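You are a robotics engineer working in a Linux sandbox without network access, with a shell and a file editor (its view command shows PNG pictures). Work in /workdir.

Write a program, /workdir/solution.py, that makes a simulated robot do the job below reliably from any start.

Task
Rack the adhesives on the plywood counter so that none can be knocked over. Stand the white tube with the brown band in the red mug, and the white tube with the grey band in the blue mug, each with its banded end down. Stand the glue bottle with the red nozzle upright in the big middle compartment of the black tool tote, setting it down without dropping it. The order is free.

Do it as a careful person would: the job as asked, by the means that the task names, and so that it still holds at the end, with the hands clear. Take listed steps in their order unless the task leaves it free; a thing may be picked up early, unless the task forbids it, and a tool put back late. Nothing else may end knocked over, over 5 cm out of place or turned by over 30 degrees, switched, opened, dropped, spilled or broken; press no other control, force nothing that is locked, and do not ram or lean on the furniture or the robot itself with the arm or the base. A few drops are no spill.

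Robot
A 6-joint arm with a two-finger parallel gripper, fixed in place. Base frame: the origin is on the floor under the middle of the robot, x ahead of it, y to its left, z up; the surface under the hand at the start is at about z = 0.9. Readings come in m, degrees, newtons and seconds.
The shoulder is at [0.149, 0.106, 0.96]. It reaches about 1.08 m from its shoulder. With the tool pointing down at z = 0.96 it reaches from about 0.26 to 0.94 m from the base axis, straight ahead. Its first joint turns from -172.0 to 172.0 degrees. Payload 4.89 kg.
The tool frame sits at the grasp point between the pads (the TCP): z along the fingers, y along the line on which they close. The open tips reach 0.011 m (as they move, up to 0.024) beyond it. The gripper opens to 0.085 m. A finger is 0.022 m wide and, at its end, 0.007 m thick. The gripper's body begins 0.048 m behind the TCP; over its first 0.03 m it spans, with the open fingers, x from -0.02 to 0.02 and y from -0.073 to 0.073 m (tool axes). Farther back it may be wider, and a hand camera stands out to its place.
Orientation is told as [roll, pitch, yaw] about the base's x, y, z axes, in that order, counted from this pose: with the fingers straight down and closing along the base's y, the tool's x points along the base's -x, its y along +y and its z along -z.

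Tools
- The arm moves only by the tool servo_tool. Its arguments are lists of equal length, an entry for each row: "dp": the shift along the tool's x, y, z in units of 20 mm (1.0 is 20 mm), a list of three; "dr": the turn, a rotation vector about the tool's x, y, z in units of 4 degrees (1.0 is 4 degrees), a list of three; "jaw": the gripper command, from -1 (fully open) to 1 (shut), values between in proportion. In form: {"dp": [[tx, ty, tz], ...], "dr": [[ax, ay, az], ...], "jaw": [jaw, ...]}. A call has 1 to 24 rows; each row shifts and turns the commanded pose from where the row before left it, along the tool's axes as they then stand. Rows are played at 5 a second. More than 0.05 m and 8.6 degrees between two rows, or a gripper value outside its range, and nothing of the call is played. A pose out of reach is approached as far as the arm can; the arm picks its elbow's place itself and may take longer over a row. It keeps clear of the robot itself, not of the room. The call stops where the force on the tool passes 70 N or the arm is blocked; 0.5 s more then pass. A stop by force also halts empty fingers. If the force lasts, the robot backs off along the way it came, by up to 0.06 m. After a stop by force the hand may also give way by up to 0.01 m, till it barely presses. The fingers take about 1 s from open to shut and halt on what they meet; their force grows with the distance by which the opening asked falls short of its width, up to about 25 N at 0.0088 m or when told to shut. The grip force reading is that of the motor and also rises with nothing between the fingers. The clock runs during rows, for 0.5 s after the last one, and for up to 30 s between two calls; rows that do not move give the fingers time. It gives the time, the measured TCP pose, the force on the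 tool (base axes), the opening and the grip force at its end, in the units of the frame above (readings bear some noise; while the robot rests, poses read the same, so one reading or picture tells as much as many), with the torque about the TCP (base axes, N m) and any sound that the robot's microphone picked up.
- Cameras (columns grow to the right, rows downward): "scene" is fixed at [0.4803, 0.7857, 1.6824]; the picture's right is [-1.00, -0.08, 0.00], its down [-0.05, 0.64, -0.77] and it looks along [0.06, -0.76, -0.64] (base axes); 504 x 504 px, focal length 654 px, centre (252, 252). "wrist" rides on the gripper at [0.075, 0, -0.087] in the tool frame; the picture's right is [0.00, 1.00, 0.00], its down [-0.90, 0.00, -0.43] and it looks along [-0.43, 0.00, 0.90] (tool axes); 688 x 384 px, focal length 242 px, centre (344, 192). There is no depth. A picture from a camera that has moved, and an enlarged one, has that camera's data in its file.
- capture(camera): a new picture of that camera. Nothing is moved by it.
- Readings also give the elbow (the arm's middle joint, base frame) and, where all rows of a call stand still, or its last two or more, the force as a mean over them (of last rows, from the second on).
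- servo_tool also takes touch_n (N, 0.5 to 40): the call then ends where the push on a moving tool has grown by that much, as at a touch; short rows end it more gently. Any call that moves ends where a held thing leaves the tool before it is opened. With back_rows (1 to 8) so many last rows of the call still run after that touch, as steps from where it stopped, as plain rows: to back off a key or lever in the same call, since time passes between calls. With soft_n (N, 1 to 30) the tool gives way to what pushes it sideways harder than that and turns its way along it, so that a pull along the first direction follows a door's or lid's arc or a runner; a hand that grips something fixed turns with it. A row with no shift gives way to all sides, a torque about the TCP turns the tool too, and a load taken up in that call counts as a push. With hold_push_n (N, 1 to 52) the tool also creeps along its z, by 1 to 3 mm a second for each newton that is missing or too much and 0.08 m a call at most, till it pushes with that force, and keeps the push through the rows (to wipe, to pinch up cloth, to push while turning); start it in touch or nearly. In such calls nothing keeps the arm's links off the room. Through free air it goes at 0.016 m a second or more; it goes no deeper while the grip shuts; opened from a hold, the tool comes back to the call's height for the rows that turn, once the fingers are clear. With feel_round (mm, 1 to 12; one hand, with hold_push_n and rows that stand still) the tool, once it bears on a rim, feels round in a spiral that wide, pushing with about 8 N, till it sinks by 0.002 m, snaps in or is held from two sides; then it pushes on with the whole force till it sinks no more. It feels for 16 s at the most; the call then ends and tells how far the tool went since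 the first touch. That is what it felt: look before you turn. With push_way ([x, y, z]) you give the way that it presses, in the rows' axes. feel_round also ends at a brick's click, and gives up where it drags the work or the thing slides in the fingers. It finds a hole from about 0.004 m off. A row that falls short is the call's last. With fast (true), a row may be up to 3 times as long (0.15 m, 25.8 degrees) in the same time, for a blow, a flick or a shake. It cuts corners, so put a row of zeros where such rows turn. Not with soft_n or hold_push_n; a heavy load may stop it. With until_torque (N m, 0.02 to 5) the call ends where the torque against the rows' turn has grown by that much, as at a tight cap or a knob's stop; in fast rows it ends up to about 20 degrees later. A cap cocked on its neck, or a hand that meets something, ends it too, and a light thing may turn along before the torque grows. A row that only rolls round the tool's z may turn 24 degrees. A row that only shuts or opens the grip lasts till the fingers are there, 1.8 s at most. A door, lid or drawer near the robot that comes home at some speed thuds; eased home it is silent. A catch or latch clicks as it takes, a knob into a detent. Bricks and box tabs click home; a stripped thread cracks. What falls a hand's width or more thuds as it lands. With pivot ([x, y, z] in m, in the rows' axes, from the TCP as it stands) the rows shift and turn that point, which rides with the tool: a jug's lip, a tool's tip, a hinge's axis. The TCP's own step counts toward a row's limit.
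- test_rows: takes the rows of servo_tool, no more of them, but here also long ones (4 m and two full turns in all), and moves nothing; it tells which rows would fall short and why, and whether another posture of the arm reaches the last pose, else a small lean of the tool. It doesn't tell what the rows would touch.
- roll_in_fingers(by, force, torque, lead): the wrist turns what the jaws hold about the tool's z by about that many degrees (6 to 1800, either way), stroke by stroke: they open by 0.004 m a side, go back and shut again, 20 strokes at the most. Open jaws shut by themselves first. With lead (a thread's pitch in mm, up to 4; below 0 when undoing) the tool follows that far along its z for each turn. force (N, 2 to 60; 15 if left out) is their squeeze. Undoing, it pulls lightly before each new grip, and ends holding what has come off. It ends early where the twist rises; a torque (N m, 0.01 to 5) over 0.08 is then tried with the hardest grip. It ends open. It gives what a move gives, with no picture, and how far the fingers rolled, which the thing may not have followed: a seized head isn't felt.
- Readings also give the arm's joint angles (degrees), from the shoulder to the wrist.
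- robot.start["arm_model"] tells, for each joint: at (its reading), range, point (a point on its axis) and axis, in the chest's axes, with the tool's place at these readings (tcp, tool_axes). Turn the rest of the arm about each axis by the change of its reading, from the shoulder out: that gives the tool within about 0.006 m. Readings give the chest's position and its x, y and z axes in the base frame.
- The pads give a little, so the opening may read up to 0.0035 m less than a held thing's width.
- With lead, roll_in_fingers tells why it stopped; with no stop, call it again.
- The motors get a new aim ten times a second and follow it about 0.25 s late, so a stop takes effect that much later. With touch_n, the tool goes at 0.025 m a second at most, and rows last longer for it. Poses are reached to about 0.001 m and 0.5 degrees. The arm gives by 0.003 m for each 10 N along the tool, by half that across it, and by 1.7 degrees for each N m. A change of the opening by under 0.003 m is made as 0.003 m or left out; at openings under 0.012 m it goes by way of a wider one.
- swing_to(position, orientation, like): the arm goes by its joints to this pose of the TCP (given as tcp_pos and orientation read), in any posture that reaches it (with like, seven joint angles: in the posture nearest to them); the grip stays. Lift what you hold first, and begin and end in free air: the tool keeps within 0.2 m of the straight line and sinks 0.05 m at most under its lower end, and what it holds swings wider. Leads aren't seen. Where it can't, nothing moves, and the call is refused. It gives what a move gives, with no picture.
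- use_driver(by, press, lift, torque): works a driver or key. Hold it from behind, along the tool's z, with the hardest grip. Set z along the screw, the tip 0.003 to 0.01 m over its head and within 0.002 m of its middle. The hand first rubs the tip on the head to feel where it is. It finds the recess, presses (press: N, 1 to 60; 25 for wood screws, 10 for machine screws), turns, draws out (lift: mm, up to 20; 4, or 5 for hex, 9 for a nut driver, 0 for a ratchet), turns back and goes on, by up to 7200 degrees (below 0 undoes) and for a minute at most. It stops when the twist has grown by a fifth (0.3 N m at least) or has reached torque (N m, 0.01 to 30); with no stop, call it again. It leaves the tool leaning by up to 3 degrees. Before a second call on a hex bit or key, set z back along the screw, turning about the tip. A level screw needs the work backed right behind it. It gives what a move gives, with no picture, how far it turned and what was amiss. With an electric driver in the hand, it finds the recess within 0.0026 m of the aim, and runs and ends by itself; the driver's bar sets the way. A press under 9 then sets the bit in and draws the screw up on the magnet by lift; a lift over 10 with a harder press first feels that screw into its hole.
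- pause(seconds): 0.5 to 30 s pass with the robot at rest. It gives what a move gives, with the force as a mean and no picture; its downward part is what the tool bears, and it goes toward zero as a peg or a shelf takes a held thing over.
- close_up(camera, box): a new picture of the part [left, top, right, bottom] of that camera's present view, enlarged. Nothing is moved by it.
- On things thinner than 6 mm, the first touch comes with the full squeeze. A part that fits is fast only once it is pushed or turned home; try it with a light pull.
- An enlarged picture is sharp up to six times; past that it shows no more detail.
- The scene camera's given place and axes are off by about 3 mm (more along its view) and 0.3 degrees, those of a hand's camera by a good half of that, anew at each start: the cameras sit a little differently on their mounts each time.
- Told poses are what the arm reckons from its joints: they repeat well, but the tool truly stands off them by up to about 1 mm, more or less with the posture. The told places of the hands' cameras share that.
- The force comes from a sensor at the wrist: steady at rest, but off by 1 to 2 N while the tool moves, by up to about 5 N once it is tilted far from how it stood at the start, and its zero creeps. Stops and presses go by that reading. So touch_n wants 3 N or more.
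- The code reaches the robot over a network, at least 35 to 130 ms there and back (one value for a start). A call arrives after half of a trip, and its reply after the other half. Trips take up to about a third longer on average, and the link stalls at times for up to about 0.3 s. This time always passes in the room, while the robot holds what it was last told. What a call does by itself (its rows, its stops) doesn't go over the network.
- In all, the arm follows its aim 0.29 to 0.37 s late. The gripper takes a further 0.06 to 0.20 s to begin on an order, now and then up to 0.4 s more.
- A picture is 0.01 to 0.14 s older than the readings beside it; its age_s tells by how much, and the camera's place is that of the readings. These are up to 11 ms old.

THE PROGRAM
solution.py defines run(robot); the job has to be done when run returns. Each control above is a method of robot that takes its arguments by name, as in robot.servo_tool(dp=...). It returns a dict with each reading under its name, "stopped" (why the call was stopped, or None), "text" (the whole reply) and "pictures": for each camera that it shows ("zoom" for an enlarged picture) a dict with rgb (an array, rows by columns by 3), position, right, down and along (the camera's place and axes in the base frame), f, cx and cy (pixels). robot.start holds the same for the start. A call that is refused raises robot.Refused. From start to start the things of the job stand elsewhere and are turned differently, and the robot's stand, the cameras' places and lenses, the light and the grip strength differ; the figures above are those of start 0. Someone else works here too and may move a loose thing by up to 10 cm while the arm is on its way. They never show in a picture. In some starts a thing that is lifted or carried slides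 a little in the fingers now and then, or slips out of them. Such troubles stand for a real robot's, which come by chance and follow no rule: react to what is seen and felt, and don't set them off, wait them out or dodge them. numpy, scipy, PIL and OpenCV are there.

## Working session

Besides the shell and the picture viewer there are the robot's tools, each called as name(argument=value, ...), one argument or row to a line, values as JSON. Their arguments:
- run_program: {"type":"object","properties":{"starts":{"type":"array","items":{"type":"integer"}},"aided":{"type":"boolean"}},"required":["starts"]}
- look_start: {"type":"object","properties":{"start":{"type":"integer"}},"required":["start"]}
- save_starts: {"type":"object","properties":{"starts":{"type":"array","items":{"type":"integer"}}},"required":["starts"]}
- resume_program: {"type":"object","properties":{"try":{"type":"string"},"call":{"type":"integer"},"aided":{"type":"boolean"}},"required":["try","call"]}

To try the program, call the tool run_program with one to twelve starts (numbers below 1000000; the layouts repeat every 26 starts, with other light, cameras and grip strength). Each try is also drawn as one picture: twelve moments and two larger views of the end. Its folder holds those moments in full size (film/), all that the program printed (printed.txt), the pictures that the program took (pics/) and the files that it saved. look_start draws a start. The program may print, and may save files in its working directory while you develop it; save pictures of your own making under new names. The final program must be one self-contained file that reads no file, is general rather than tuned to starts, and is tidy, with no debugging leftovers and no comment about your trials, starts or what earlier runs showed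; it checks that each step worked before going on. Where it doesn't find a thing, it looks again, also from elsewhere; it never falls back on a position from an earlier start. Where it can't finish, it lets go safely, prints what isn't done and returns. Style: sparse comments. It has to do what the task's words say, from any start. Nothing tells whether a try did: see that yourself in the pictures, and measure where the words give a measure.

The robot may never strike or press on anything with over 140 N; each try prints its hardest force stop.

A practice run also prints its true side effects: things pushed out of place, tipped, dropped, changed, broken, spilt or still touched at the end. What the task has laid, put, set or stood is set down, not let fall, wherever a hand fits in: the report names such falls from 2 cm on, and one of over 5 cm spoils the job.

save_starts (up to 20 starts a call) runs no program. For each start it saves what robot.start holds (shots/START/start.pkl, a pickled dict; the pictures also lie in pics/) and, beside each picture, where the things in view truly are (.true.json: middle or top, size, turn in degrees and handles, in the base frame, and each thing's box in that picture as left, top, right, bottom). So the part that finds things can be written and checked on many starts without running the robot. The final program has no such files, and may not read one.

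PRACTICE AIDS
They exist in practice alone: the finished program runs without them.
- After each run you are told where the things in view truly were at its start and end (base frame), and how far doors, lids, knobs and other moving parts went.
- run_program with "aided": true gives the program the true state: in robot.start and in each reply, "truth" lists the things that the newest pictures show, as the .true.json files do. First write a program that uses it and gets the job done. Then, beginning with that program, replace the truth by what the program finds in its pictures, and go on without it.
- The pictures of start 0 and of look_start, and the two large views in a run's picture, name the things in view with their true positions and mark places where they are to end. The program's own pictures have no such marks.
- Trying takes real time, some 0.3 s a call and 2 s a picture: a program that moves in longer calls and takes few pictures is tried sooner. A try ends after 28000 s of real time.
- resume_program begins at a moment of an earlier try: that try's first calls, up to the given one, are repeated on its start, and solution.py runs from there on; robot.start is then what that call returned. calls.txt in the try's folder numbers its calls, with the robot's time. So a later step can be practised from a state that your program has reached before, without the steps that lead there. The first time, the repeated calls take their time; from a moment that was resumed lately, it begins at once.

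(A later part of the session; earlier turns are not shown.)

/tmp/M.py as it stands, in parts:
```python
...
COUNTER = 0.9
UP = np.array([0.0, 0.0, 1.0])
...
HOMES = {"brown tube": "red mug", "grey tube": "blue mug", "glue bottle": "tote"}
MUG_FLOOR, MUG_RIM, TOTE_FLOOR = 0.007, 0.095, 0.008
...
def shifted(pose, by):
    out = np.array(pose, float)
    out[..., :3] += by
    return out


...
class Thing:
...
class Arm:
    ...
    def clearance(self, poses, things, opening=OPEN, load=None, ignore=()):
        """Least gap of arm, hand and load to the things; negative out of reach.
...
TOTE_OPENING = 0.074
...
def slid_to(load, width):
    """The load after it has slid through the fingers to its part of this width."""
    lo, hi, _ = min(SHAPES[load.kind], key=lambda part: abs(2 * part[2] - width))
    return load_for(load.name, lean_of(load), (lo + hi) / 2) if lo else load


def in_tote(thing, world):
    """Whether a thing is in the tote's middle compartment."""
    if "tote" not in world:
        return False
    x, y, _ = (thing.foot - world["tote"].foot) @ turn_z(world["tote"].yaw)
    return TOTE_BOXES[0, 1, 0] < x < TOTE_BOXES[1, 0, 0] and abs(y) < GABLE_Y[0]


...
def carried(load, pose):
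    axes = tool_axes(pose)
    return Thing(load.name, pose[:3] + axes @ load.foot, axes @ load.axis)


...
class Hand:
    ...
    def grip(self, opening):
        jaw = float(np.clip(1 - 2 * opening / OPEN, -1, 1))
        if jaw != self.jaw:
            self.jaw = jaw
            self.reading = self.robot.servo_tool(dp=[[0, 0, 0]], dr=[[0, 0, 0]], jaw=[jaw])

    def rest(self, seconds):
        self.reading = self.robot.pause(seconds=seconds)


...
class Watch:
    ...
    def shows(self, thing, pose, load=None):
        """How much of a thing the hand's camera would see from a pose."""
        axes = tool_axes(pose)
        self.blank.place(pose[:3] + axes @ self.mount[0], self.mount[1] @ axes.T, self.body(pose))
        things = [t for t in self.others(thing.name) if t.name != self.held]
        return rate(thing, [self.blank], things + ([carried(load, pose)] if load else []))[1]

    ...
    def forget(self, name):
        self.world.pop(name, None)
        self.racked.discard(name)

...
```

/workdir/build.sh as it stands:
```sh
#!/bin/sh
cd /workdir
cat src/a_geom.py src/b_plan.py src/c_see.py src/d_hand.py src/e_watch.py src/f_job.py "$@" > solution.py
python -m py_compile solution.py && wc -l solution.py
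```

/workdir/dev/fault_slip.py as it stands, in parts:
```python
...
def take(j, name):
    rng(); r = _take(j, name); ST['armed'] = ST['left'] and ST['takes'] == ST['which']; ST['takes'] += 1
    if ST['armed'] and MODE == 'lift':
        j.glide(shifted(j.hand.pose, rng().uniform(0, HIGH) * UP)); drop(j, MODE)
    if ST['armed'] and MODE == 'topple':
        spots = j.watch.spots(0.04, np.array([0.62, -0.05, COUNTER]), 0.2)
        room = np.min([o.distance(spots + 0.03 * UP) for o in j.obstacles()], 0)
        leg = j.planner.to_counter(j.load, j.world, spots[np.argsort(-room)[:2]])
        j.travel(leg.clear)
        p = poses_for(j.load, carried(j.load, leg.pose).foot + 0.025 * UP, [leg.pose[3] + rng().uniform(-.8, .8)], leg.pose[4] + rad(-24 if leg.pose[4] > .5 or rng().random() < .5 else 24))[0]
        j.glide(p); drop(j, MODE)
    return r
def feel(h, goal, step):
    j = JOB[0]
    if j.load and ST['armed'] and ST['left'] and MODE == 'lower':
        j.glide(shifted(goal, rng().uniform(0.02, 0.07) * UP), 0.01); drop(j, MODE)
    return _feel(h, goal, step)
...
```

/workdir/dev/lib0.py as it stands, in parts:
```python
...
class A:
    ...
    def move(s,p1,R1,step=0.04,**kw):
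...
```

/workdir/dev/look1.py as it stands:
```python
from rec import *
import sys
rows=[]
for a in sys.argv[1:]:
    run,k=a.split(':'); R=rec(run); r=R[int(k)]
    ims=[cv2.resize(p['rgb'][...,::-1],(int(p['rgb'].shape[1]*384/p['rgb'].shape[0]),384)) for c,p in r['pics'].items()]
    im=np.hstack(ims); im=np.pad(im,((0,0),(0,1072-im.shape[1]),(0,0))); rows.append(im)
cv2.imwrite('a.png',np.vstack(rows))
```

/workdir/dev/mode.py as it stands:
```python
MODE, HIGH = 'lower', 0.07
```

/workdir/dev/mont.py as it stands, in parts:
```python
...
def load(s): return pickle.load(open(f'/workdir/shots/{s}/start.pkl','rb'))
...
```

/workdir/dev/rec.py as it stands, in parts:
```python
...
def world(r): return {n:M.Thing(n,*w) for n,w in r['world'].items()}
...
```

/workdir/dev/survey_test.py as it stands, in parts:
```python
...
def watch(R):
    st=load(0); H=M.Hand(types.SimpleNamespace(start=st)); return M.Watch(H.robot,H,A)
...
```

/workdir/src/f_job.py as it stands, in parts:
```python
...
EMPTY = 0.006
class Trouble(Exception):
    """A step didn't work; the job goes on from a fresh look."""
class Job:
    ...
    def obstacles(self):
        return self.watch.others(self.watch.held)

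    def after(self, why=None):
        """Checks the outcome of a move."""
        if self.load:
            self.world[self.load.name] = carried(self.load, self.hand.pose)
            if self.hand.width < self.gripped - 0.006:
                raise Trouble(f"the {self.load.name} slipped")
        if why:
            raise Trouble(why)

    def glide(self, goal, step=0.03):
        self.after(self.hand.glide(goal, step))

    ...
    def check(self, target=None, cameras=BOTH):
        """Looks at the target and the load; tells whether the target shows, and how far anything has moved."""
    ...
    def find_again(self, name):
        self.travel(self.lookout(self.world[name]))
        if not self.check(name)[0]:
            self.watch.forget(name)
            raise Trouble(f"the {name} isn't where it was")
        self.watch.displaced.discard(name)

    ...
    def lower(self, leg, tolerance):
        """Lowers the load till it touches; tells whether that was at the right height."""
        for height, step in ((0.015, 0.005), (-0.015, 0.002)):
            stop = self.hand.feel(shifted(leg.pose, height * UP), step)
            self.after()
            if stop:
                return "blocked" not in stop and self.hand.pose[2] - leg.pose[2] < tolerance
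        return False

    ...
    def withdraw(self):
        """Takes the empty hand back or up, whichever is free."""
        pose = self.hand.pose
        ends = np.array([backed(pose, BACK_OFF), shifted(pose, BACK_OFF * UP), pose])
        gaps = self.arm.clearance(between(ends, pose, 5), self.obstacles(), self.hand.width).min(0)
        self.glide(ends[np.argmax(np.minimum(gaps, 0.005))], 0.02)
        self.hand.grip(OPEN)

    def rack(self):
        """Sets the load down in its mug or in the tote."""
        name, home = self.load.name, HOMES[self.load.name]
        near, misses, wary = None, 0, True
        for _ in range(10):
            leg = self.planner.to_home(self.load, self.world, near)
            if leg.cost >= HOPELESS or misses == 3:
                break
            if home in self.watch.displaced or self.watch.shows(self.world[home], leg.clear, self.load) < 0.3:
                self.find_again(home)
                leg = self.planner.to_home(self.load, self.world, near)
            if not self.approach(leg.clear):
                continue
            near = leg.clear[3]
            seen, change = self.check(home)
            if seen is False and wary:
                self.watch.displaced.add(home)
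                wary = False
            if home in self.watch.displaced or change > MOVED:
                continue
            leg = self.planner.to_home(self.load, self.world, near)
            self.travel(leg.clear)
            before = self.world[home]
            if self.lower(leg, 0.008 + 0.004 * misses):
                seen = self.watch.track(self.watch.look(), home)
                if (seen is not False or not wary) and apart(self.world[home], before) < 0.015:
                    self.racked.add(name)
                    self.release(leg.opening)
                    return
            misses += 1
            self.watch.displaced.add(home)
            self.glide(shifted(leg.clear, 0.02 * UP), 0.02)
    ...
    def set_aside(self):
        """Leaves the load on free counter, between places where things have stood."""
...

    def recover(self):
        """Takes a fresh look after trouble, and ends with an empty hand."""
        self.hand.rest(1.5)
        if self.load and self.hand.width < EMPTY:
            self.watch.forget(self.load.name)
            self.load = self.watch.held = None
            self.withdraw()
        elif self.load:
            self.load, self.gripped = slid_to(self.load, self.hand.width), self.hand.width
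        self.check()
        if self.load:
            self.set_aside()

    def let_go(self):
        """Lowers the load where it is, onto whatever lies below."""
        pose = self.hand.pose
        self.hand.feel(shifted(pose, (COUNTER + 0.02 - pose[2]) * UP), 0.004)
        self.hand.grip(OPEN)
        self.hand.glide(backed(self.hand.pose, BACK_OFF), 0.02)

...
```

run_program(
  starts=[18,19,20,21,22,23],
  aided=true,
)

```text
start 18: the program ran to its end; ended at 248 s after 165 calls; force stops 0; side effects: none; picture: runs/017_start18/film.png
truly, at the start (base frame, m): panel bond cartridge middle [0.307, -0.318, 1.014], turned -107.0 degrees; mug middle [0.344, -0.047, 0.947], turned 74.0 degrees; silicone cartridge middle [0.573, -0.316, 1.014], turned 147.0 degrees; mug middle [0.827, -0.218, 0.947], turned -161.0 degrees; glue bottle middle [1.002, -0.113, 0.992], turned -176.0 degrees
truly, at the end (base frame, m): panel bond cartridge middle [0.339, -0.067, 1.021], turned -68.0 degrees; mug middle [0.344, -0.047, 0.947], turned 74.0 degrees; silicone cartridge middle [0.843, -0.211, 1.021], turned 163.0 degrees; mug middle [0.827, -0.218, 0.947], turned -161.0 degrees; glue bottle middle [0.604, 0.277, 0.999], turned -168.0 degrees; tool tote top [0.655, 0.279, 0.907], turned 0.0 degrees
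truly, parts that move: first clamp pad slides from 0 (shut) to 12 (open) mm: 0 at the start, 0 to 0 on the way, 0 at the end; first clamp jaw slides from 0 (shut) to 70 (open) mm: 0 at the start, 0 to 0 on the way, 0 at the end
DROP lower glue bottle h 0.046; 176 Starting over: the glue bottle slipped.
181 Starting over: the glue bottle slipped.
248 The glue bottle is NOT in the tote.

start 19: the program ran to its end; ended at 233 s after 167 calls; force stops 0; side effects: mug red tipped; mug red was pushed out of place; picture: runs/017_start19/film.png
truly, at the start (base frame, m): panel bond cartridge middle [0.509, -0.171, 1.014], turned -178.0 degrees; mug middle [0.357, -0.208, 0.947], turned -96.0 degrees; silicone cartridge middle [0.688, -0.39, 1.014], turned 110.0 degrees; mug middle [0.769, 0.046, 0.947], turned -57.0 degrees; glue bottle middle [1.03, -0.153, 0.992], turned 149.0 degrees; tool tote top [0.705, 0.329, 0.908], turned 0.0 degrees; nut driver middle [0.63, 0.219, 0.983], turned 0.0 degrees; nut driver middle [0.67, 0.219, 0.987], turned 0.0 degrees; nut driver middle [0.75, 0.219, 0.991], turned 0.0 degrees; tool tote middle [0.725, 0.329, 1.042], turned 0.0 degrees; nut driver middle [0.845, 0.218, 0.995], turned 0.0 degrees
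truly, at the end (base frame, m): panel bond cartridge middle [0.737, -0.18, 0.926], turned -110.0 degrees; mug middle [0.65, -0.156, 0.931], turned -118.0 degrees; silicone cartridge middle [0.76, 0.057, 1.021], turned 146.0 degrees; mug middle [0.769, 0.046, 0.947], turned -57.0 degrees; glue bottle middle [0.655, 0.326, 1.0], turned 159.0 degrees; tool tote top [0.705, 0.329, 0.908], turned 0.0 degrees
DROP lower brown tube h 0.070; 76 Starting over: the brown tube slipped.
89   lower False dz 0.0138 gap 0.0320 [ 0.7104 -0.0318  1.1348] [-2.9 -0.2]
104 set aside brown tube
113 lookout brown tube
116 Starting over: the brown tube isn't where it was.
155 SLID grey tube [ 2.8195 -0.     -5.016 ] lean 1.0

start 20: the program ran to its end; ended at 208 s after 138 calls; force stops 0; side effects: none; picture: runs/017_start20/film.png
truly, at the start (base frame, m): panel bond cartridge middle [0.472, -0.104, 1.014], turned 160.0 degrees; mug middle [0.577, 0.08, 0.947], turned -124.0 degrees; silicone cartridge middle [0.42, -0.019, 1.014], turned -43.0 degrees; mug middle [0.696, -0.007, 0.947], turned 91.0 degrees; glue bottle middle [1.117, 0.006, 0.992], turned 84.0 degrees
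truly, at the end (base frame, m): panel bond cartridge middle [0.587, 0.096, 1.021], turned -176.0 degrees; mug middle [0.577, 0.08, 0.947], turned -124.0 degrees; silicone cartridge middle [0.697, -0.026, 1.021], turned -38.0 degrees; mug middle [0.696, -0.007, 0.947], turned 91.0 degrees; glue bottle middle [0.608, 0.379, 1.0], turned 63.0 degrees
truly, parts that move: first clamp pad slides from 0 (shut) to 12 (open) mm: 0 at the start, 0 to 0 on the way, 0 at the end; first clamp jaw slides from 0 (shut) to 70 (open) mm: 0 at the start, 0 to 0 on the way, 0 at the end
DROP lower grey tube h 0.092; 127 Starting over: the grey tube slipped.

start 21: the program ran to its end; ended at 217 s after 148 calls; force stops 0; side effects: none; picture: runs/017_start21/film.png
truly, at the start (base frame, m): panel bond cartridge middle [0.658, -0.343, 1.014], turned 122.0 degrees; mug middle [0.638, 0.007, 0.947], turned -109.0 degrees; silicone cartridge middle [0.833, -0.016, 1.014], turned 143.0 degrees; mug middle [0.974, 0.076, 0.947], turned -113.0 degrees; glue bottle middle [0.971, -0.288, 0.992], turned 119.0 degrees; tool tote top [0.755, 0.329, 0.908], turned 0.0 degrees
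truly, at the end (base frame, m): panel bond cartridge middle [0.644, 0.022, 1.021], turned 153.0 degrees; mug middle [0.638, 0.007, 0.947], turned -109.0 degrees; silicone cartridge middle [0.979, 0.092, 1.021], turned 150.0 degrees; mug middle [0.974, 0.076, 0.947], turned -113.0 degrees; glue bottle middle [0.706, 0.327, 1.0], turned 137.0 degrees; tool tote top [0.755, 0.329, 0.908], turned 0.0 degrees
truly, parts that move: first clamp jaw slides from 0 (shut) to 70 (open) mm: 0 at the start, 0 to 0 on the way, 0 at the end; first clamp pad slides from 0 (shut) to 12 (open) mm: 0 at the start, 0 to 0 on the way, 0 at the end
51 lookout blue mug
DROP lower brown tube h 0.047; 124   lower False dz 0.0397 gap 0.0789 [0.644  0.0224 1.1316] [1.8 0.1]
127 lookout red mug
130 SLID brown tube [ 1.5541  0.     40.2423] lean 0.5

start 22: the program ran to its end; ended at 189 s after 137 calls; force stops 0; side effects: none; picture: runs/017_start22/film.png
truly, at the start (base frame, m): panel bond cartridge middle [0.494, -0.388, 1.014], turned 98.0 degrees; mug middle [0.616, 0.114, 0.947], turned -123.0 degrees; silicone cartridge middle [0.56, -0.133, 1.014], turned -59.0 degrees; mug middle [0.726, -0.207, 0.947], turned -113.0 degrees; glue bottle middle [0.886, 0.024, 0.992], turned 7.0 degrees; tool tote top [0.705, 0.329, 0.908], turned 0.0 degrees
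truly, at the end (base frame, m): panel bond cartridge middle [0.625, 0.131, 1.021], turned -167.0 degrees; mug middle [0.616, 0.114, 0.947], turned -123.0 degrees; silicone cartridge middle [0.736, -0.189, 1.021], turned -56.0 degrees; mug middle [0.726, -0.207, 0.947], turned -113.0 degrees; glue bottle middle [0.657, 0.329, 1.0], turned 6.0 degrees; tool tote top [0.705, 0.329, 0.908], turned 0.0 degrees
DROP lower grey tube h 0.080; 70 Starting over: the grey tube slipped.

start 23: the program ran to its end; ended at 342 s after 227 calls; force stops 0; side effects: none; picture: runs/017_start23/film.png
truly, at the start (base frame, m): panel bond cartridge middle [0.687, -0.241, 1.014], turned 26.0 degrees; mug middle [0.579, -0.231, 0.947], turned 6.0 degrees; silicone cartridge middle [0.586, -0.372, 1.014], turned 9.0 degrees; mug middle [0.618, -0.031, 0.947], turned 69.0 degrees; glue bottle middle [0.732, 0.049, 0.992], turned -4.0 degrees; tool tote top [0.655, 0.279, 0.908], turned 0.0 degrees
truly, at the end (base frame, m): panel bond cartridge middle [0.56, -0.235, 1.021], turned 22.0 degrees; mug middle [0.579, -0.231, 0.947], turned 6.0 degrees; silicone cartridge middle [0.613, -0.052, 1.021], turned 39.0 degrees; mug middle [0.618, -0.031, 0.947], turned 69.0 degrees; glue bottle middle [0.606, 0.275, 1.0], turned -146.0 degrees; tool tote top [0.655, 0.279, 0.908], turned 0.0 degrees
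DROP lower glue bottle h 0.089; 134 Starting over: the glue bottle slipped.
143 SOUND ['heard: thud']
143 Starting over: the glue bottle slipped.
202 SLID grey tube [ 3.3415 -0.     -6.7882] lean 1.0
MOVED glue bottle 0.017; 271 set aside glue bottle
```

```bash
cd /workdir; awk '$1>62 && $1<105' runs/017_start19/log.txt | cut -c1-170; awk '$1>168 && $1<186' runs/017_start18/log.txt | cut -c1-200; grep -i -E "left|leave" runs/017_start18/calls.txt runs/017_start23/calls.txt | head -5 | cut -c1-300; cd dev; python look1.py 017_start19:13 017_start19:14
```

```text
  62.4   shot 13 ['wrist', 'scene'] [ 0.3599 -0.1891  1.2177] [-32.5  -0.1]
  62.4     seen_load (array([-1.2625,  0.    ,  1.1365]), -0.6)
  62.4     follow True 0.0018 red mug [ 0.3623 -0.1914  0.9   ] yaw 260.0
  69.9 DROP lower brown tube [ 0.3613 -0.1911  0.9697]
  75.9 Starting over: the brown tube slipped.
  78.0   shot 14 ['wrist', 'scene'] [ 0.361  -0.1904  1.1549] [-32.5  -0.4]
  78.0     seen_load None
  85.0   shot 15 ['wrist', 'scene'] [ 0.7097 -0.0324  1.161 ] [-2.5 -0. ]
  85.0     seen_load None
  85.0     follow False 0.0000 red mug [ 0.3623 -0.1914  0.9   ] yaw 260.0
  88.6     stop [ 0.7104 -0.0318  1.1348] [-2.9 -0.2] 0.0156 [0.2, -1.3, -0.4] stopped in row 4: the force on the tool changed by as much as was asked; the commanded pose
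  88.6   lower False dz 0.0138 gap 0.0320 [ 0.7104 -0.0318  1.1348] [-2.9 -0.2]
  95.0   shot 16 ['wrist', 'scene'] [ 0.7264 -0.165   1.1614] [-13.7  -0. ]
  95.0     seen_load None
  95.0     follow False 0.0000 red mug [ 0.3623 -0.1914  0.9   ] yaw 260.0
  99.9     stop [ 0.7264 -0.1661  1.1266] [-14.3  -0. ] 0.0149 [0.5, -1.4, 0.5] stopped in row 7: the force on the tool changed by as much as was asked; the commanded pos
  99.9   lower True dz 0.0056 gap 0.1099 [ 0.7264 -0.1661  1.1266] [-14.3  -0. ]
 101.8   grip (0.085,) 0.0853 0.0
 104.3   grip (0.085,) 0.0853 0.1
 104.3 set aside brown tube
 169.5 DROP lower glue bottle [0.6041 0.2754 0.9461]
 175.7 Starting over: the glue bottle slipped.
 177.8   shot 36 ['wrist', 'scene'] [0.6022 0.2758 1.061 ] [ 0.2 37.4]
 177.8     seen_load None
 177.8     follow False 0.0000 tote [0.6748 0.2756 0.9   ] yaw 0.6
 180.9     stop [0.6125 0.2737 1.1104] [-0.7 36.8] 0.0 [0.1, 1.2, -2.4] stopped in row 4: the held thing left the tool; the commanded pose is now the measured one
 180.9 Starting over: the glue bottle slipped.
```

View /workdir/dev/a.png

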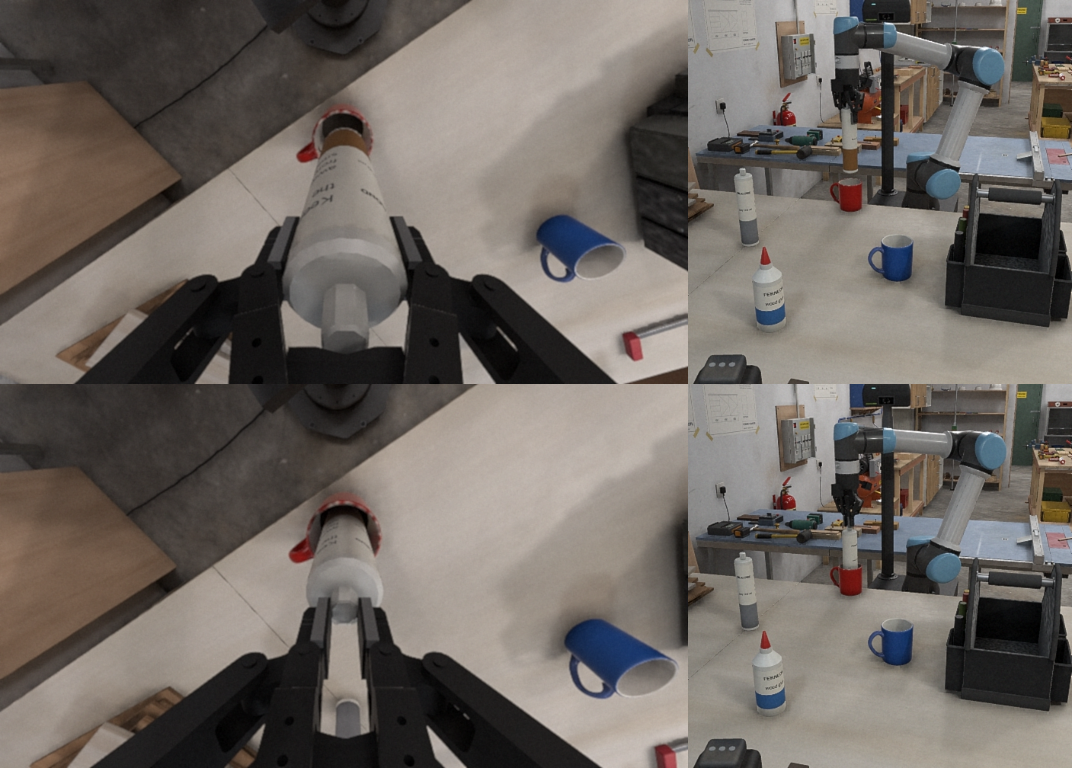

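```bash
cd /workdir; python - <<'EOF'
def sub(path, old, new, count=1):
    s = open(path).read()
    assert s.count(old) >= 1, (path, old)
    open(path, 'w').write(s.replace(old, new, count))
p='src/f_job.py'
s=open(p).read()
a=s.index('    def recover(self):'); b=s.index('    def let_go(self):')
s=s[:a]+'''    def after_slip(self):
        """Lets go of a load that has slipped, unless it still hangs high by a thin part."""
        name, pose = self.load.name, self.hand.pose
        self.load, self.gripped = slid_to(self.load, self.hand.width), self.hand.width
        foot = carried(self.load, pose).foot
        if self.hand.width > EMPTY:
            if foot[2] > COUNTER + 0.12:
                return
            self.hand.feel(shifted(pose, min(COUNTER - 0.01 - foot[2], -0.003) * UP), 0.003)
            self.hand.grip(TOTE_OPENING)
        self.load = self.watch.held = None
        self.watch.forget(name)
        below = Thing(name, np.append(foot[:2], COUNTER + TOTE_FLOOR))
        if HOMES[name] == "tote" and in_tote(below, self.world):
            self.world[name] = below
        self.withdraw()

    def recover(self):
        """Takes a fresh look after trouble, and ends with an empty hand."""
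        self.hand.rest(1.5)
        if self.slipped():
            self.after_slip()
        if self.load and self.arm.clearance(self.hand.pose, self.obstacles(), self.hand.width, self.load) < 0:
            self.hand.glide(shifted(self.hand.pose, 0.12 * UP), 0.01)
        self.after()
        self.check()
        if self.load:
            self.set_aside()

'''+s[b:]
open(p,'w').write(s)
sub(p, '''    def after(self, why=None):
        """Checks the outcome of a move."""
        if self.load:
            self.world[self.load.name] = carried(self.load, self.hand.pose)
            if self.hand.width < self.gripped - 0.006:
                raise Trouble(f"the {self.load.name} slipped")
''', '''    def slipped(self):
        return self.load and self.hand.width < self.gripped - 0.006

    def after(self, why=None):
        """Checks the outcome of a move."""
        if self.load:
            self.world[self.load.name] = carried(self.load, self.hand.pose)
        if self.slipped():
            raise Trouble(f"the {self.load.name} slipped")
''')
sub(p, """            if home in self.watch.displaced or self.watch.shows(self.world[home], leg.clear, self.load) < 0.3:
                self.find_again(home)
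""", """            if home in self.watch.displaced or self.watch.shows(self.world[home], leg.clear, self.load) < 0.3:
                wary = wary and home not in self.watch.displaced
                self.find_again(home)
""")
sub(p, """                self.watch.displaced.add(home)
                wary = False
""", """                self.watch.displaced.add(home)
""")
sub(p, """            if stop:
                return "blocked" not in stop and""", """            if stop:
                return "force" in stop and""")
EOF
./build.sh dev/hook.py dev/fault_slip.py dev/mode.py
```

```text
1643 solution.py
```

run_program(
  starts=[18,19,23,24],
  aided=true,
)

```text
start 18: the program ran to its end; ended at 210 s after 145 calls; force stops 0; side effects: none; picture: runs/018_start18/film.png
truly, at the start (base frame, m): panel bond cartridge middle [0.307, -0.318, 1.014], turned -107.0 degrees; mug middle [0.344, -0.047, 0.947], turned 74.0 degrees; silicone cartridge middle [0.573, -0.316, 1.014], turned 147.0 degrees; mug middle [0.827, -0.218, 0.947], turned -161.0 degrees; glue bottle middle [1.002, -0.113, 0.992], turned -176.0 degrees
truly, at the end (base frame, m): panel bond cartridge middle [0.339, -0.067, 1.021], turned -68.0 degrees; mug middle [0.344, -0.047, 0.947], turned 74.0 degrees; silicone cartridge middle [0.843, -0.214, 1.021], turned 163.0 degrees; mug middle [0.827, -0.218, 0.947], turned -161.0 degrees; glue bottle middle [0.604, 0.275, 1.0], turned -168.0 degrees; tool tote top [0.655, 0.279, 0.908], turned 0.0 degrees
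truly, parts that move: first clamp pad slides from 0 (shut) to 12 (open) mm: 0 at the start, 0 to 0 on the way, 0 at the end; first clamp jaw slides from 0 (shut) to 70 (open) mm: 0 at the start, 0 to 0 on the way, 0 at the end
DROP lower grey tube h 0.050; 125   lower False dz 0.0433 gap 0.0778 [ 0.8417 -0.2132  1.1351] [-15.5  20.1]
127 lookout blue mug
129 SLID grey tube [14.5404  0.     39.48  ] lean 20.1

start 19: the program ran to its end; ended at 223 s after 161 calls; force stops 0; side effects: none; picture: runs/018_start19/film.png
truly, at the start (base frame, m): panel bond cartridge middle [0.509, -0.171, 1.014], turned -178.0 degrees; mug middle [0.357, -0.208, 0.947], turned -96.0 degrees; silicone cartridge middle [0.688, -0.39, 1.014], turned 110.0 degrees; mug middle [0.769, 0.046, 0.947], turned -57.0 degrees; glue bottle middle [1.03, -0.153, 0.992], turned 149.0 degrees; tool tote top [0.705, 0.329, 0.908], turned 0.0 degrees; nut driver middle [0.63, 0.219, 0.983], turned 0.0 degrees; nut driver middle [0.67, 0.219, 0.987], turned 0.0 degrees; nut driver middle [0.75, 0.219, 0.991], turned 0.0 degrees; tool tote middle [0.725, 0.329, 1.042], turned 0.0 degrees; nut driver middle [0.845, 0.218, 0.995], turned 0.0 degrees
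truly, at the end (base frame, m): panel bond cartridge middle [0.358, -0.191, 1.021], turned 171.0 degrees; mug middle [0.357, -0.208, 0.947], turned -96.0 degrees; silicone cartridge middle [0.762, 0.057, 1.021], turned 146.0 degrees; mug middle [0.769, 0.046, 0.947], turned -57.0 degrees; glue bottle middle [0.652, 0.326, 1.0], turned 159.0 degrees; tool tote top [0.705, 0.329, 0.908], turned 0.0 degrees
109 SLID grey tube [ 3.0517  0.     -6.1197] lean 1.0
DROP lower glue bottle h 0.055; 171 Starting over: the glue bottle slipped.

start 23: the program ran to its end; ended at 204 s after 140 calls; force stops 0; side effects: none; picture: runs/018_start23/film.png
truly, at the start (base frame, m): panel bond cartridge middle [0.687, -0.241, 1.014], turned 26.0 degrees; mug middle [0.579, -0.231, 0.947], turned 6.0 degrees; silicone cartridge middle [0.586, -0.372, 1.014], turned 9.0 degrees; mug middle [0.618, -0.031, 0.947], turned 69.0 degrees; glue bottle middle [0.732, 0.049, 0.992], turned -4.0 degrees; tool tote top [0.655, 0.279, 0.908], turned 0.0 degrees
truly, at the end (base frame, m): panel bond cartridge middle [0.561, -0.235, 1.021], turned 22.0 degrees; mug middle [0.579, -0.231, 0.947], turned 6.0 degrees; silicone cartridge middle [0.613, -0.048, 1.021], turned 40.0 degrees; mug middle [0.618, -0.031, 0.947], turned 69.0 degrees; glue bottle middle [0.605, 0.274, 1.0], turned -18.0 degrees; tool tote top [0.655, 0.279, 0.908], turned 0.0 degrees
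DROP lower brown tube h 0.084; 78 Starting over: the brown tube slipped.
185 SLID grey tube [ 3.7609  0.     -6.1411] lean 1.1

start 24: the program ran to its end; ended at 205 s after 139 calls; force stops 0; side effects: none; picture: runs/018_start24/film.png
truly, at the start (base frame, m): panel bond cartridge middle [0.386, -0.069, 1.014], turned 136.0 degrees; mug middle [0.559, 0.032, 0.947], turned -174.0 degrees; silicone cartridge middle [0.872, -0.276, 1.014], turned -38.0 degrees; mug middle [0.797, 0.017, 0.947], turned 29.0 degrees; glue bottle middle [0.868, -0.185, 0.992], turned 58.0 degrees; tool tote top [0.705, 0.279, 0.908], turned 0.0 degrees; nut driver middle [0.63, 0.169, 0.983], turned 0.0 degrees; nut driver middle [0.67, 0.169, 0.987], turned 0.0 degrees; nut driver middle [0.75, 0.169, 0.991], turned 0.0 degrees; tool tote middle [0.725, 0.279, 1.042], turned 0.0 degrees; nut driver middle [0.845, 0.169, 0.995], turned 0.0 degrees
truly, at the end (base frame, m): panel bond cartridge middle [0.577, 0.037, 1.021], turned 151.0 degrees; mug middle [0.559, 0.032, 0.947], turned -174.0 degrees; silicone cartridge middle [0.78, 0.011, 1.021], turned -11.0 degrees; mug middle [0.797, 0.016, 0.947], turned 29.0 degrees; glue bottle middle [0.655, 0.278, 1.0], turned 71.0 degrees
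DROP lower grey tube h 0.072; 131 Starting over: the grey tube slipped.
```

```bash
cd /workdir; for s in 19 23 24; do echo "== $s"; grep -A5 DROP runs/018_start$s/log.txt | cut -c1-150; done; grep -h -A6 "SLID grey tube \[ [23]" runs/01[4-8]*/log.txt | grep -E "SLID|lower" | cut -c1-110; grep -h "lower True" runs/01[3-8]*/log.txt | awk '{print $5}' | sort -n | awk '{a[NR]=$1} END{print NR, a[1], a[int(NR*.05)], a[int(NR/2)], a[int(NR*.95)], a[NR-2], a[NR]}'
```

```text
== 19
 165.7 DROP lower glue bottle [0.6589 0.3269 0.9545]
 171.4 Starting over: the glue bottle slipped.
 174.6     stop [0.6553 0.3268 1.0687] [ 0.7 37.6] 0.0256 [1.4, -0.8, 1.4] stopped in row 3: the force on the tool changed by as much as was asked; th
 176.1   grip (0.074,) 0.074 0.1
 179.8   grip (0.085,) 0.0853 0.1
 179.8   shot 36 ['wrist', 'scene'] [0.5834 0.3255 1.1638] [ 0.7 37. ]
== 23
  72.6 DROP lower brown tube [ 0.5599 -0.2353  0.9841]
  78.1 Starting over: the brown tube slipped.
  84.8   grip (0.085,) 0.0853 0.0
  84.8   shot 14 ['wrist', 'scene'] [ 0.5597 -0.2349  1.2895] [-25.5   0.1]
  88.0   shot 15 ['wrist', 'scene'] [ 0.5592 -0.2356  1.2199] [-25.  -0.]
  93.7   shot 16 ['wrist', 'scene'] [ 0.6292 -0.135   1.2073] [-10.   16.2]
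== 24
 125.2 DROP lower grey tube [0.7808 0.0094 0.9723]
 130.7 Starting over: the grey tube slipped.
 133.9     stop [0.7805 0.0105 1.1567] [ 0.6 20.2] 0.0155 [0.2, 0.3, 0.0] stopped in row 3: the force on the tool changed by as much as was asked; the
 135.8   grip (0.074,) 0.0739 0.1
 139.9   grip (0.085,) 0.0848 0.0
 139.9   shot 25 ['wrist', 'scene'] [0.7396 0.0087 1.27  ] [ 0.7 19.9]
 138.0 SLID grey tube [ 3.4662  0.     -3.7999] lean 1.3
 148.0   lower True dz 0.0044 gap 0.0726 [ 0.5008 -0.0036  1.0925] [-0.5  1.7]
 154.6 SLID grey tube [ 2.8195 -0.     -5.016 ] lean 1.0
 164.7   lower True dz 0.0056 gap 0.0735 [0.7602 0.0594 1.0922] [4.8 0.8]
 202.3 SLID grey tube [ 3.3415 -0.     -6.7882] lean 1.0
 212.3   lower True dz 0.0067 gap 0.0727 [ 0.609  -0.0512  1.0924] [-5.3  1.1]
 108.7 SLID grey tube [ 3.0517  0.     -6.1197] lean 1.0
 118.3   lower True dz 0.0062 gap 0.0731 [0.7631 0.059  1.0924] [4.9 0.9]
 184.6 SLID grey tube [ 3.7609  0.     -6.1411] lean 1.1
 194.5   lower True dz 0.0060 gap 0.0725 [ 0.6101 -0.0502  1.0916] [-5.1  0.8]
118 -0.0067 -0.0003 0.0001 0.0056 0.0067 0.0215
```

```bash
cd /workdir; sed -i 's/self.lower(leg, 0.008 + 0.004 \* misses)/self.lower(leg, 0.01 + 0.003 * misses)/' src/f_job.py
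sed -i "s/ST\['armed'\] = ST\['left'\] and ST\['takes'\] == ST\['which'\]/ST['armed'] = ST['left'] and (KINDS[name] == 'tube' if MODE == 'topple' else ST['takes'] == ST['which'])/" dev/fault_slip.py
printf "MODE, HIGH = 'topple', 0.07\n" > dev/mode.py; ./build.sh dev/hook.py dev/fault_slip.py dev/mode.py
```

```text
1643 solution.py
```

run_program(
  starts=[14,17,25,3,8],
  aided=true,
)

```text
start 14: the program ran to its end; ended at 357 s after 248 calls; force stops 0; side effects: none; picture: runs/019_start14/film.png
truly, at the start (base frame, m): panel bond cartridge middle [0.665, -0.167, 1.014], turned 157.0 degrees; mug middle [0.577, 0.19, 0.947], turned -176.0 degrees; silicone cartridge middle [0.524, -0.05, 1.014], turned 60.0 degrees; mug middle [0.827, 0.24, 0.947], turned 80.0 degrees; glue bottle middle [1.007, -0.041, 0.992], turned 0.0 degrees; tool tote top [0.655, 0.479, 0.908], turned 0.0 degrees; nut driver middle [0.58, 0.369, 0.983], turned 0.0 degrees; nut driver middle [0.62, 0.369, 0.987], turned 0.0 degrees; nut driver middle [0.7, 0.369, 0.991], turned 0.0 degrees; tool tote middle [0.675, 0.479, 1.042], turned 0.0 degrees; nut driver middle [0.795, 0.369, 0.995], turned 0.0 degrees
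truly, at the end (base frame, m): panel bond cartridge middle [0.595, 0.187, 1.021], turned 130.0 degrees; mug middle [0.577, 0.19, 0.947], turned -176.0 degrees; silicone cartridge middle [0.822, 0.222, 1.021], turned 83.0 degrees; mug middle [0.827, 0.24, 0.947], turned 80.0 degrees; glue bottle middle [0.607, 0.477, 1.0], turned 3.0 degrees; tool tote top [0.655, 0.479, 0.908], turned 0.0 degrees
DROP topple brown tube h 0.024; 64 Starting over: the brown tube slipped.
237 lookout red mug
243 SLID brown tube [ 4.1262  0.     13.8945] lean -51.7
252   lower False dz 0.0832 gap 0.0356 [0.598  0.1907 1.1316] [-30.6 -51.5]
254 lookout red mug
268   lower False dz 0.0835 gap 0.0356 [0.5984 0.188  1.1319] [-30.2 -51.8]
270 lookout red mug
284   lower False dz 0.0834 gap 0.0356 [0.5977 0.1875 1.1318] [-30.2 -51.7]
286 Starting over: the brown tube doesn't go into the red mug.
303 set aside brown tube
MOVED brown tube 0.015; 328 lookout red mug

start 17: the program ran to its end; ended at 270 s after 183 calls; force stops 0; side effects: none; picture: runs/019_start17/film.png
truly, at the start (base frame, m): panel bond cartridge middle [0.573, -0.28, 1.014], turned 92.0 degrees; mug middle [0.378, 0.159, 0.947], turned -126.0 degrees; silicone cartridge middle [0.439, -0.223, 1.014], turned 84.0 degrees; mug middle [0.856, -0.044, 0.947], turned -176.0 degrees; glue bottle middle [0.806, 0.136, 0.992], turned 12.0 degrees
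truly, at the end (base frame, m): panel bond cartridge middle [0.388, 0.171, 1.021], turned 140.0 degrees; mug middle [0.378, 0.159, 0.947], turned -126.0 degrees; silicone cartridge middle [0.872, -0.042, 1.021], turned 111.0 degrees; mug middle [0.856, -0.044, 0.947], turned -176.0 degrees; glue bottle middle [0.609, 0.426, 1.0], turned 2.0 degrees
DROP topple brown tube h 0.025; 67 Starting over: the brown tube slipped.
239 lookout red mug

start 25: the program ran to its end; ended at 315 s after 199 calls; force stops 0; side effects: none; picture: runs/019_start25/film.png
truly, at the start (base frame, m): panel bond cartridge middle [0.435, -0.4, 1.014], turned 172.0 degrees; mug middle [0.639, -0.047, 0.947], turned -157.0 degrees; silicone cartridge middle [0.672, -0.215, 1.014], turned -131.0 degrees; mug middle [0.87, 0.003, 0.947], turned 161.0 degrees; glue bottle middle [0.869, -0.168, 0.992], turned -157.0 degrees; tool tote top [0.705, 0.279, 0.908], turned 0.0 degrees
truly, at the end (base frame, m): panel bond cartridge middle [0.655, -0.042, 1.021], turned -146.0 degrees; mug middle [0.639, -0.047, 0.947], turned -157.0 degrees; silicone cartridge middle [0.74, -0.166, 0.924], turned -103.0 degrees; mug middle [0.87, 0.003, 0.947], turned 161.0 degrees; glue bottle middle [0.658, 0.28, 1.0], turned -146.0 degrees
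DROP topple grey tube h 0.025; 72 Starting over: the grey tube slipped.
222 set aside grey tube
MOVED grey tube 0.286; 293 Starting over: there is no way to take the grey tube.
296 Starting over: there is no way to take the grey tube.
299 Starting over: there is no way to take the grey tube.
302 Starting over: there is no way to take the grey tube.
315 The grey tube is NOT in the blue mug.

start 3: the program ran to its end; ended at 282 s after 179 calls; force stops 0; side effects: none; picture: runs/019_start3/film.png
truly, at the start (base frame, m): panel bond cartridge middle [0.694, -0.079, 1.014], turned -47.0 degrees; mug middle [0.362, -0.14, 0.947], turned 87.0 degrees; silicone cartridge middle [0.489, -0.18, 1.014], turned -45.0 degrees; mug middle [0.876, 0.075, 0.947], turned -25.0 degrees; glue bottle middle [1.124, 0.035, 0.992], turned -131.0 degrees; tool tote top [0.705, 0.329, 0.908], turned 0.0 degrees; nut driver middle [0.63, 0.219, 0.983], turned 0.0 degrees; nut driver middle [0.67, 0.219, 0.987], turned 0.0 degrees
truly, at the end (base frame, m): panel bond cartridge middle [0.361, -0.157, 1.021], turned -156.0 degrees; mug middle [0.362, -0.14, 0.947], turned 87.0 degrees; silicone cartridge middle [0.859, 0.083, 1.021], turned -17.0 degrees; mug middle [0.876, 0.075, 0.947], turned -25.0 degrees; glue bottle middle [0.658, 0.328, 1.0], turned -142.0 degrees; tool tote top [0.705, 0.329, 0.908], turned 0.0 degrees
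truly, parts that move: first clamp jaw slides from 0 (shut) to 70 (open) mm: 0 at the start, 0 to 0 on the way, 0 at the end; first clamp pad slides from 0 (shut) to 12 (open) mm: 0 at the start, 0 to 0 on the way, 0 at the end; first clamp handle turns from 0 (shut) to 1080 (open) degrees: 0 at the start, 0 to 0 on the way, 0 at the end
DROP topple brown tube h 0.025; 74 Starting over: the brown tube slipped.
MOVED red mug 0.017; 251 lookout red mug
MOVED red mug 0.016; 263 SLID brown tube [ 5.3487  0.     -4.9978] lean -58.3

start 8: the program ran to its end; ended at 307 s after 216 calls; force stops 0; side effects: tube brown on the floor; picture: runs/019_start8/film.png
truly, at the start (base frame, m): panel bond cartridge middle [0.494, -0.127, 1.014], turned -48.0 degrees; mug middle [0.518, 0.026, 0.947], turned -116.0 degrees; silicone cartridge middle [0.806, -0.271, 1.014], turned -89.0 degrees; mug middle [0.847, -0.114, 0.947], turned 114.0 degrees; glue bottle middle [1.005, 0.06, 0.992], turned -115.0 degrees; tool tote top [0.755, 0.329, 0.908], turned 0.0 degrees
truly, at the end (base frame, m): mug middle [0.518, 0.026, 0.947], turned -116.0 degrees; silicone cartridge middle [0.852, -0.129, 1.021], turned -79.0 degrees; mug middle [0.847, -0.114, 0.947], turned 114.0 degrees; glue bottle middle [0.701, 0.331, 1.0], turned -119.0 degrees; tool tote top [0.755, 0.329, 0.908], turned 0.0 degrees
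truly, parts that move: first clamp jaw slides from 0 (shut) to 70 (open) mm: 0 at the start, 0 to 0 on the way, 0 at the end; first clamp pad slides from 0 (shut) to 12 (open) mm: 0 at the start, 0 to 0 on the way, 0 at the end
DROP topple brown tube h 0.024; 66 Starting over: the brown tube slipped.
307 The brown tube is NOT in the red mug.
```

```bash
cd /workdir; awk '$1>185 && $1<297' runs/019_start25/log.txt | grep -E "grey|lower|stop|took" | cut -c1-150; grep "survey grey" runs/019_start25/log.txt; echo;  awk '$1>222 && $1<256' runs/019_start14/log.txt | cut -c1-150
```

```text
 193.2     follow True 0.0012 grey tube [0.4514 0.0653 0.924 ] lying -9
 196.2     follow True 0.0008 grey tube [0.4509 0.0654 0.924 ] lying -9
 198.4     follow True 0.0003 grey tube [0.4509 0.0651 0.924 ] lying -9
 203.2 took grey tube False lean 90
 218.3     stop [ 0.7421 -0.1646  0.9276] [-13.6   0.1] 0.0477 [-0.4, 0.1, -3.1] stopped in row 11: the force on the tool changed by as much as was as
 218.3   lower True dz 0.0003 gap 0.0193 [ 0.7421 -0.1646  0.9276] [-13.6   0.1]
 222.4 set aside grey tube
 245.2 took brown tube True lean 0
 268.1     stop [ 0.6597 -0.0397  1.0926] [-3.9 -0.1] 0.0477 [-0.3, -0.2, -2.3] stopped in row 10: the force on the tool changed by as much as was ask
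 268.1   lower True dz 0.0005 gap 0.0544 [ 0.6597 -0.0397  1.0926] [-3.9 -0.1]
 285.2     follow True 0.0012 grey tube [ 0.6353 -0.1396  0.9241] lying -14
 288.1     follow True 0.0005 grey tube [ 0.6349 -0.1396  0.9241] lying -13
 290.2 MOVED grey tube [ 0.7182 -0.1596  0.924 ] lying 167
 293.1 Starting over: there is no way to take the grey tube.
 295.6 Starting over: there is no way to take the grey tube.
  19.9   survey grey tube [ 0.6779 -0.2157  0.9   ]
  94.7   survey grey tube [0.452  0.0653 0.924 ] lying -10

 224.7   shot 41 ['wrist', 'scene'] [ 0.6189 -0.0257  1.072 ] [-39.7  32.3]
 227.2   grip (0.085,) 0.0851 0.1
 227.2   shot 42 ['wrist', 'scene'] [ 0.5949 -0.0994  1.0287] [-46.  32.]
 227.2     follow True 0.0017 brown tube [ 0.7355 -0.2431  0.924 ] lying 134
 229.9   shot 43 ['wrist'] [ 0.6213 -0.1234  0.9727] [-46.3  32. ]
 229.9     follow True 0.0011 brown tube [ 0.7363 -0.2433  0.924 ] lying 134
 232.0   shot 44 ['wrist'] [ 0.6421 -0.1448  0.927 ] [-46.3  32. ]
 232.0     follow None 0.0000 brown tube [ 0.7363 -0.2433  0.924 ] lying 134
 234.5   grip (0,) 0.0467 42.1
 234.5   shot 45 ['wrist', 'scene'] [ 0.6419 -0.1448  0.927 ] [-46.3  32.2]
 234.5     seen_load (array([ -5.4246,  -0.    , -12.5492]), -5.9)
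 236.6 took brown tube True lean -58
 236.6 lookout red mug
 243.3   shot 46 ['wrist', 'scene'] [0.563  0.0743 1.2403] [-15.5 -57.8]
 243.3     seen_load (array([-1.2983, -0.    ,  1.3453]), 0.5)
 243.3 SLID brown tube [ 4.1262  0.     13.8945] lean -51.7
 243.3     follow True 0.0022 red mug [0.5967 0.191  0.9   ] yaw 180.0
 246.3   shot 47 ['wrist', 'scene'] [0.5979 0.1898 1.1734] [-30.1 -52. ]
 246.3     seen_load (array([ -5.0079,   0.    , -13.3258]), -5.6)
 246.3     follow True 0.0001 red mug [0.5968 0.191  0.9   ] yaw 180.0
 251.5     stop [0.598  0.1907 1.1316] [-30.6 -51.5] 0.0467 [-0.6, 0.9, -4.4] stopped in row 11: the force on the tool changed by as much as was asked
 251.5   lower False dz 0.0832 gap 0.0356 [0.598  0.1907 1.1316] [-30.6 -51.5]
 253.6 lookout red mug
```

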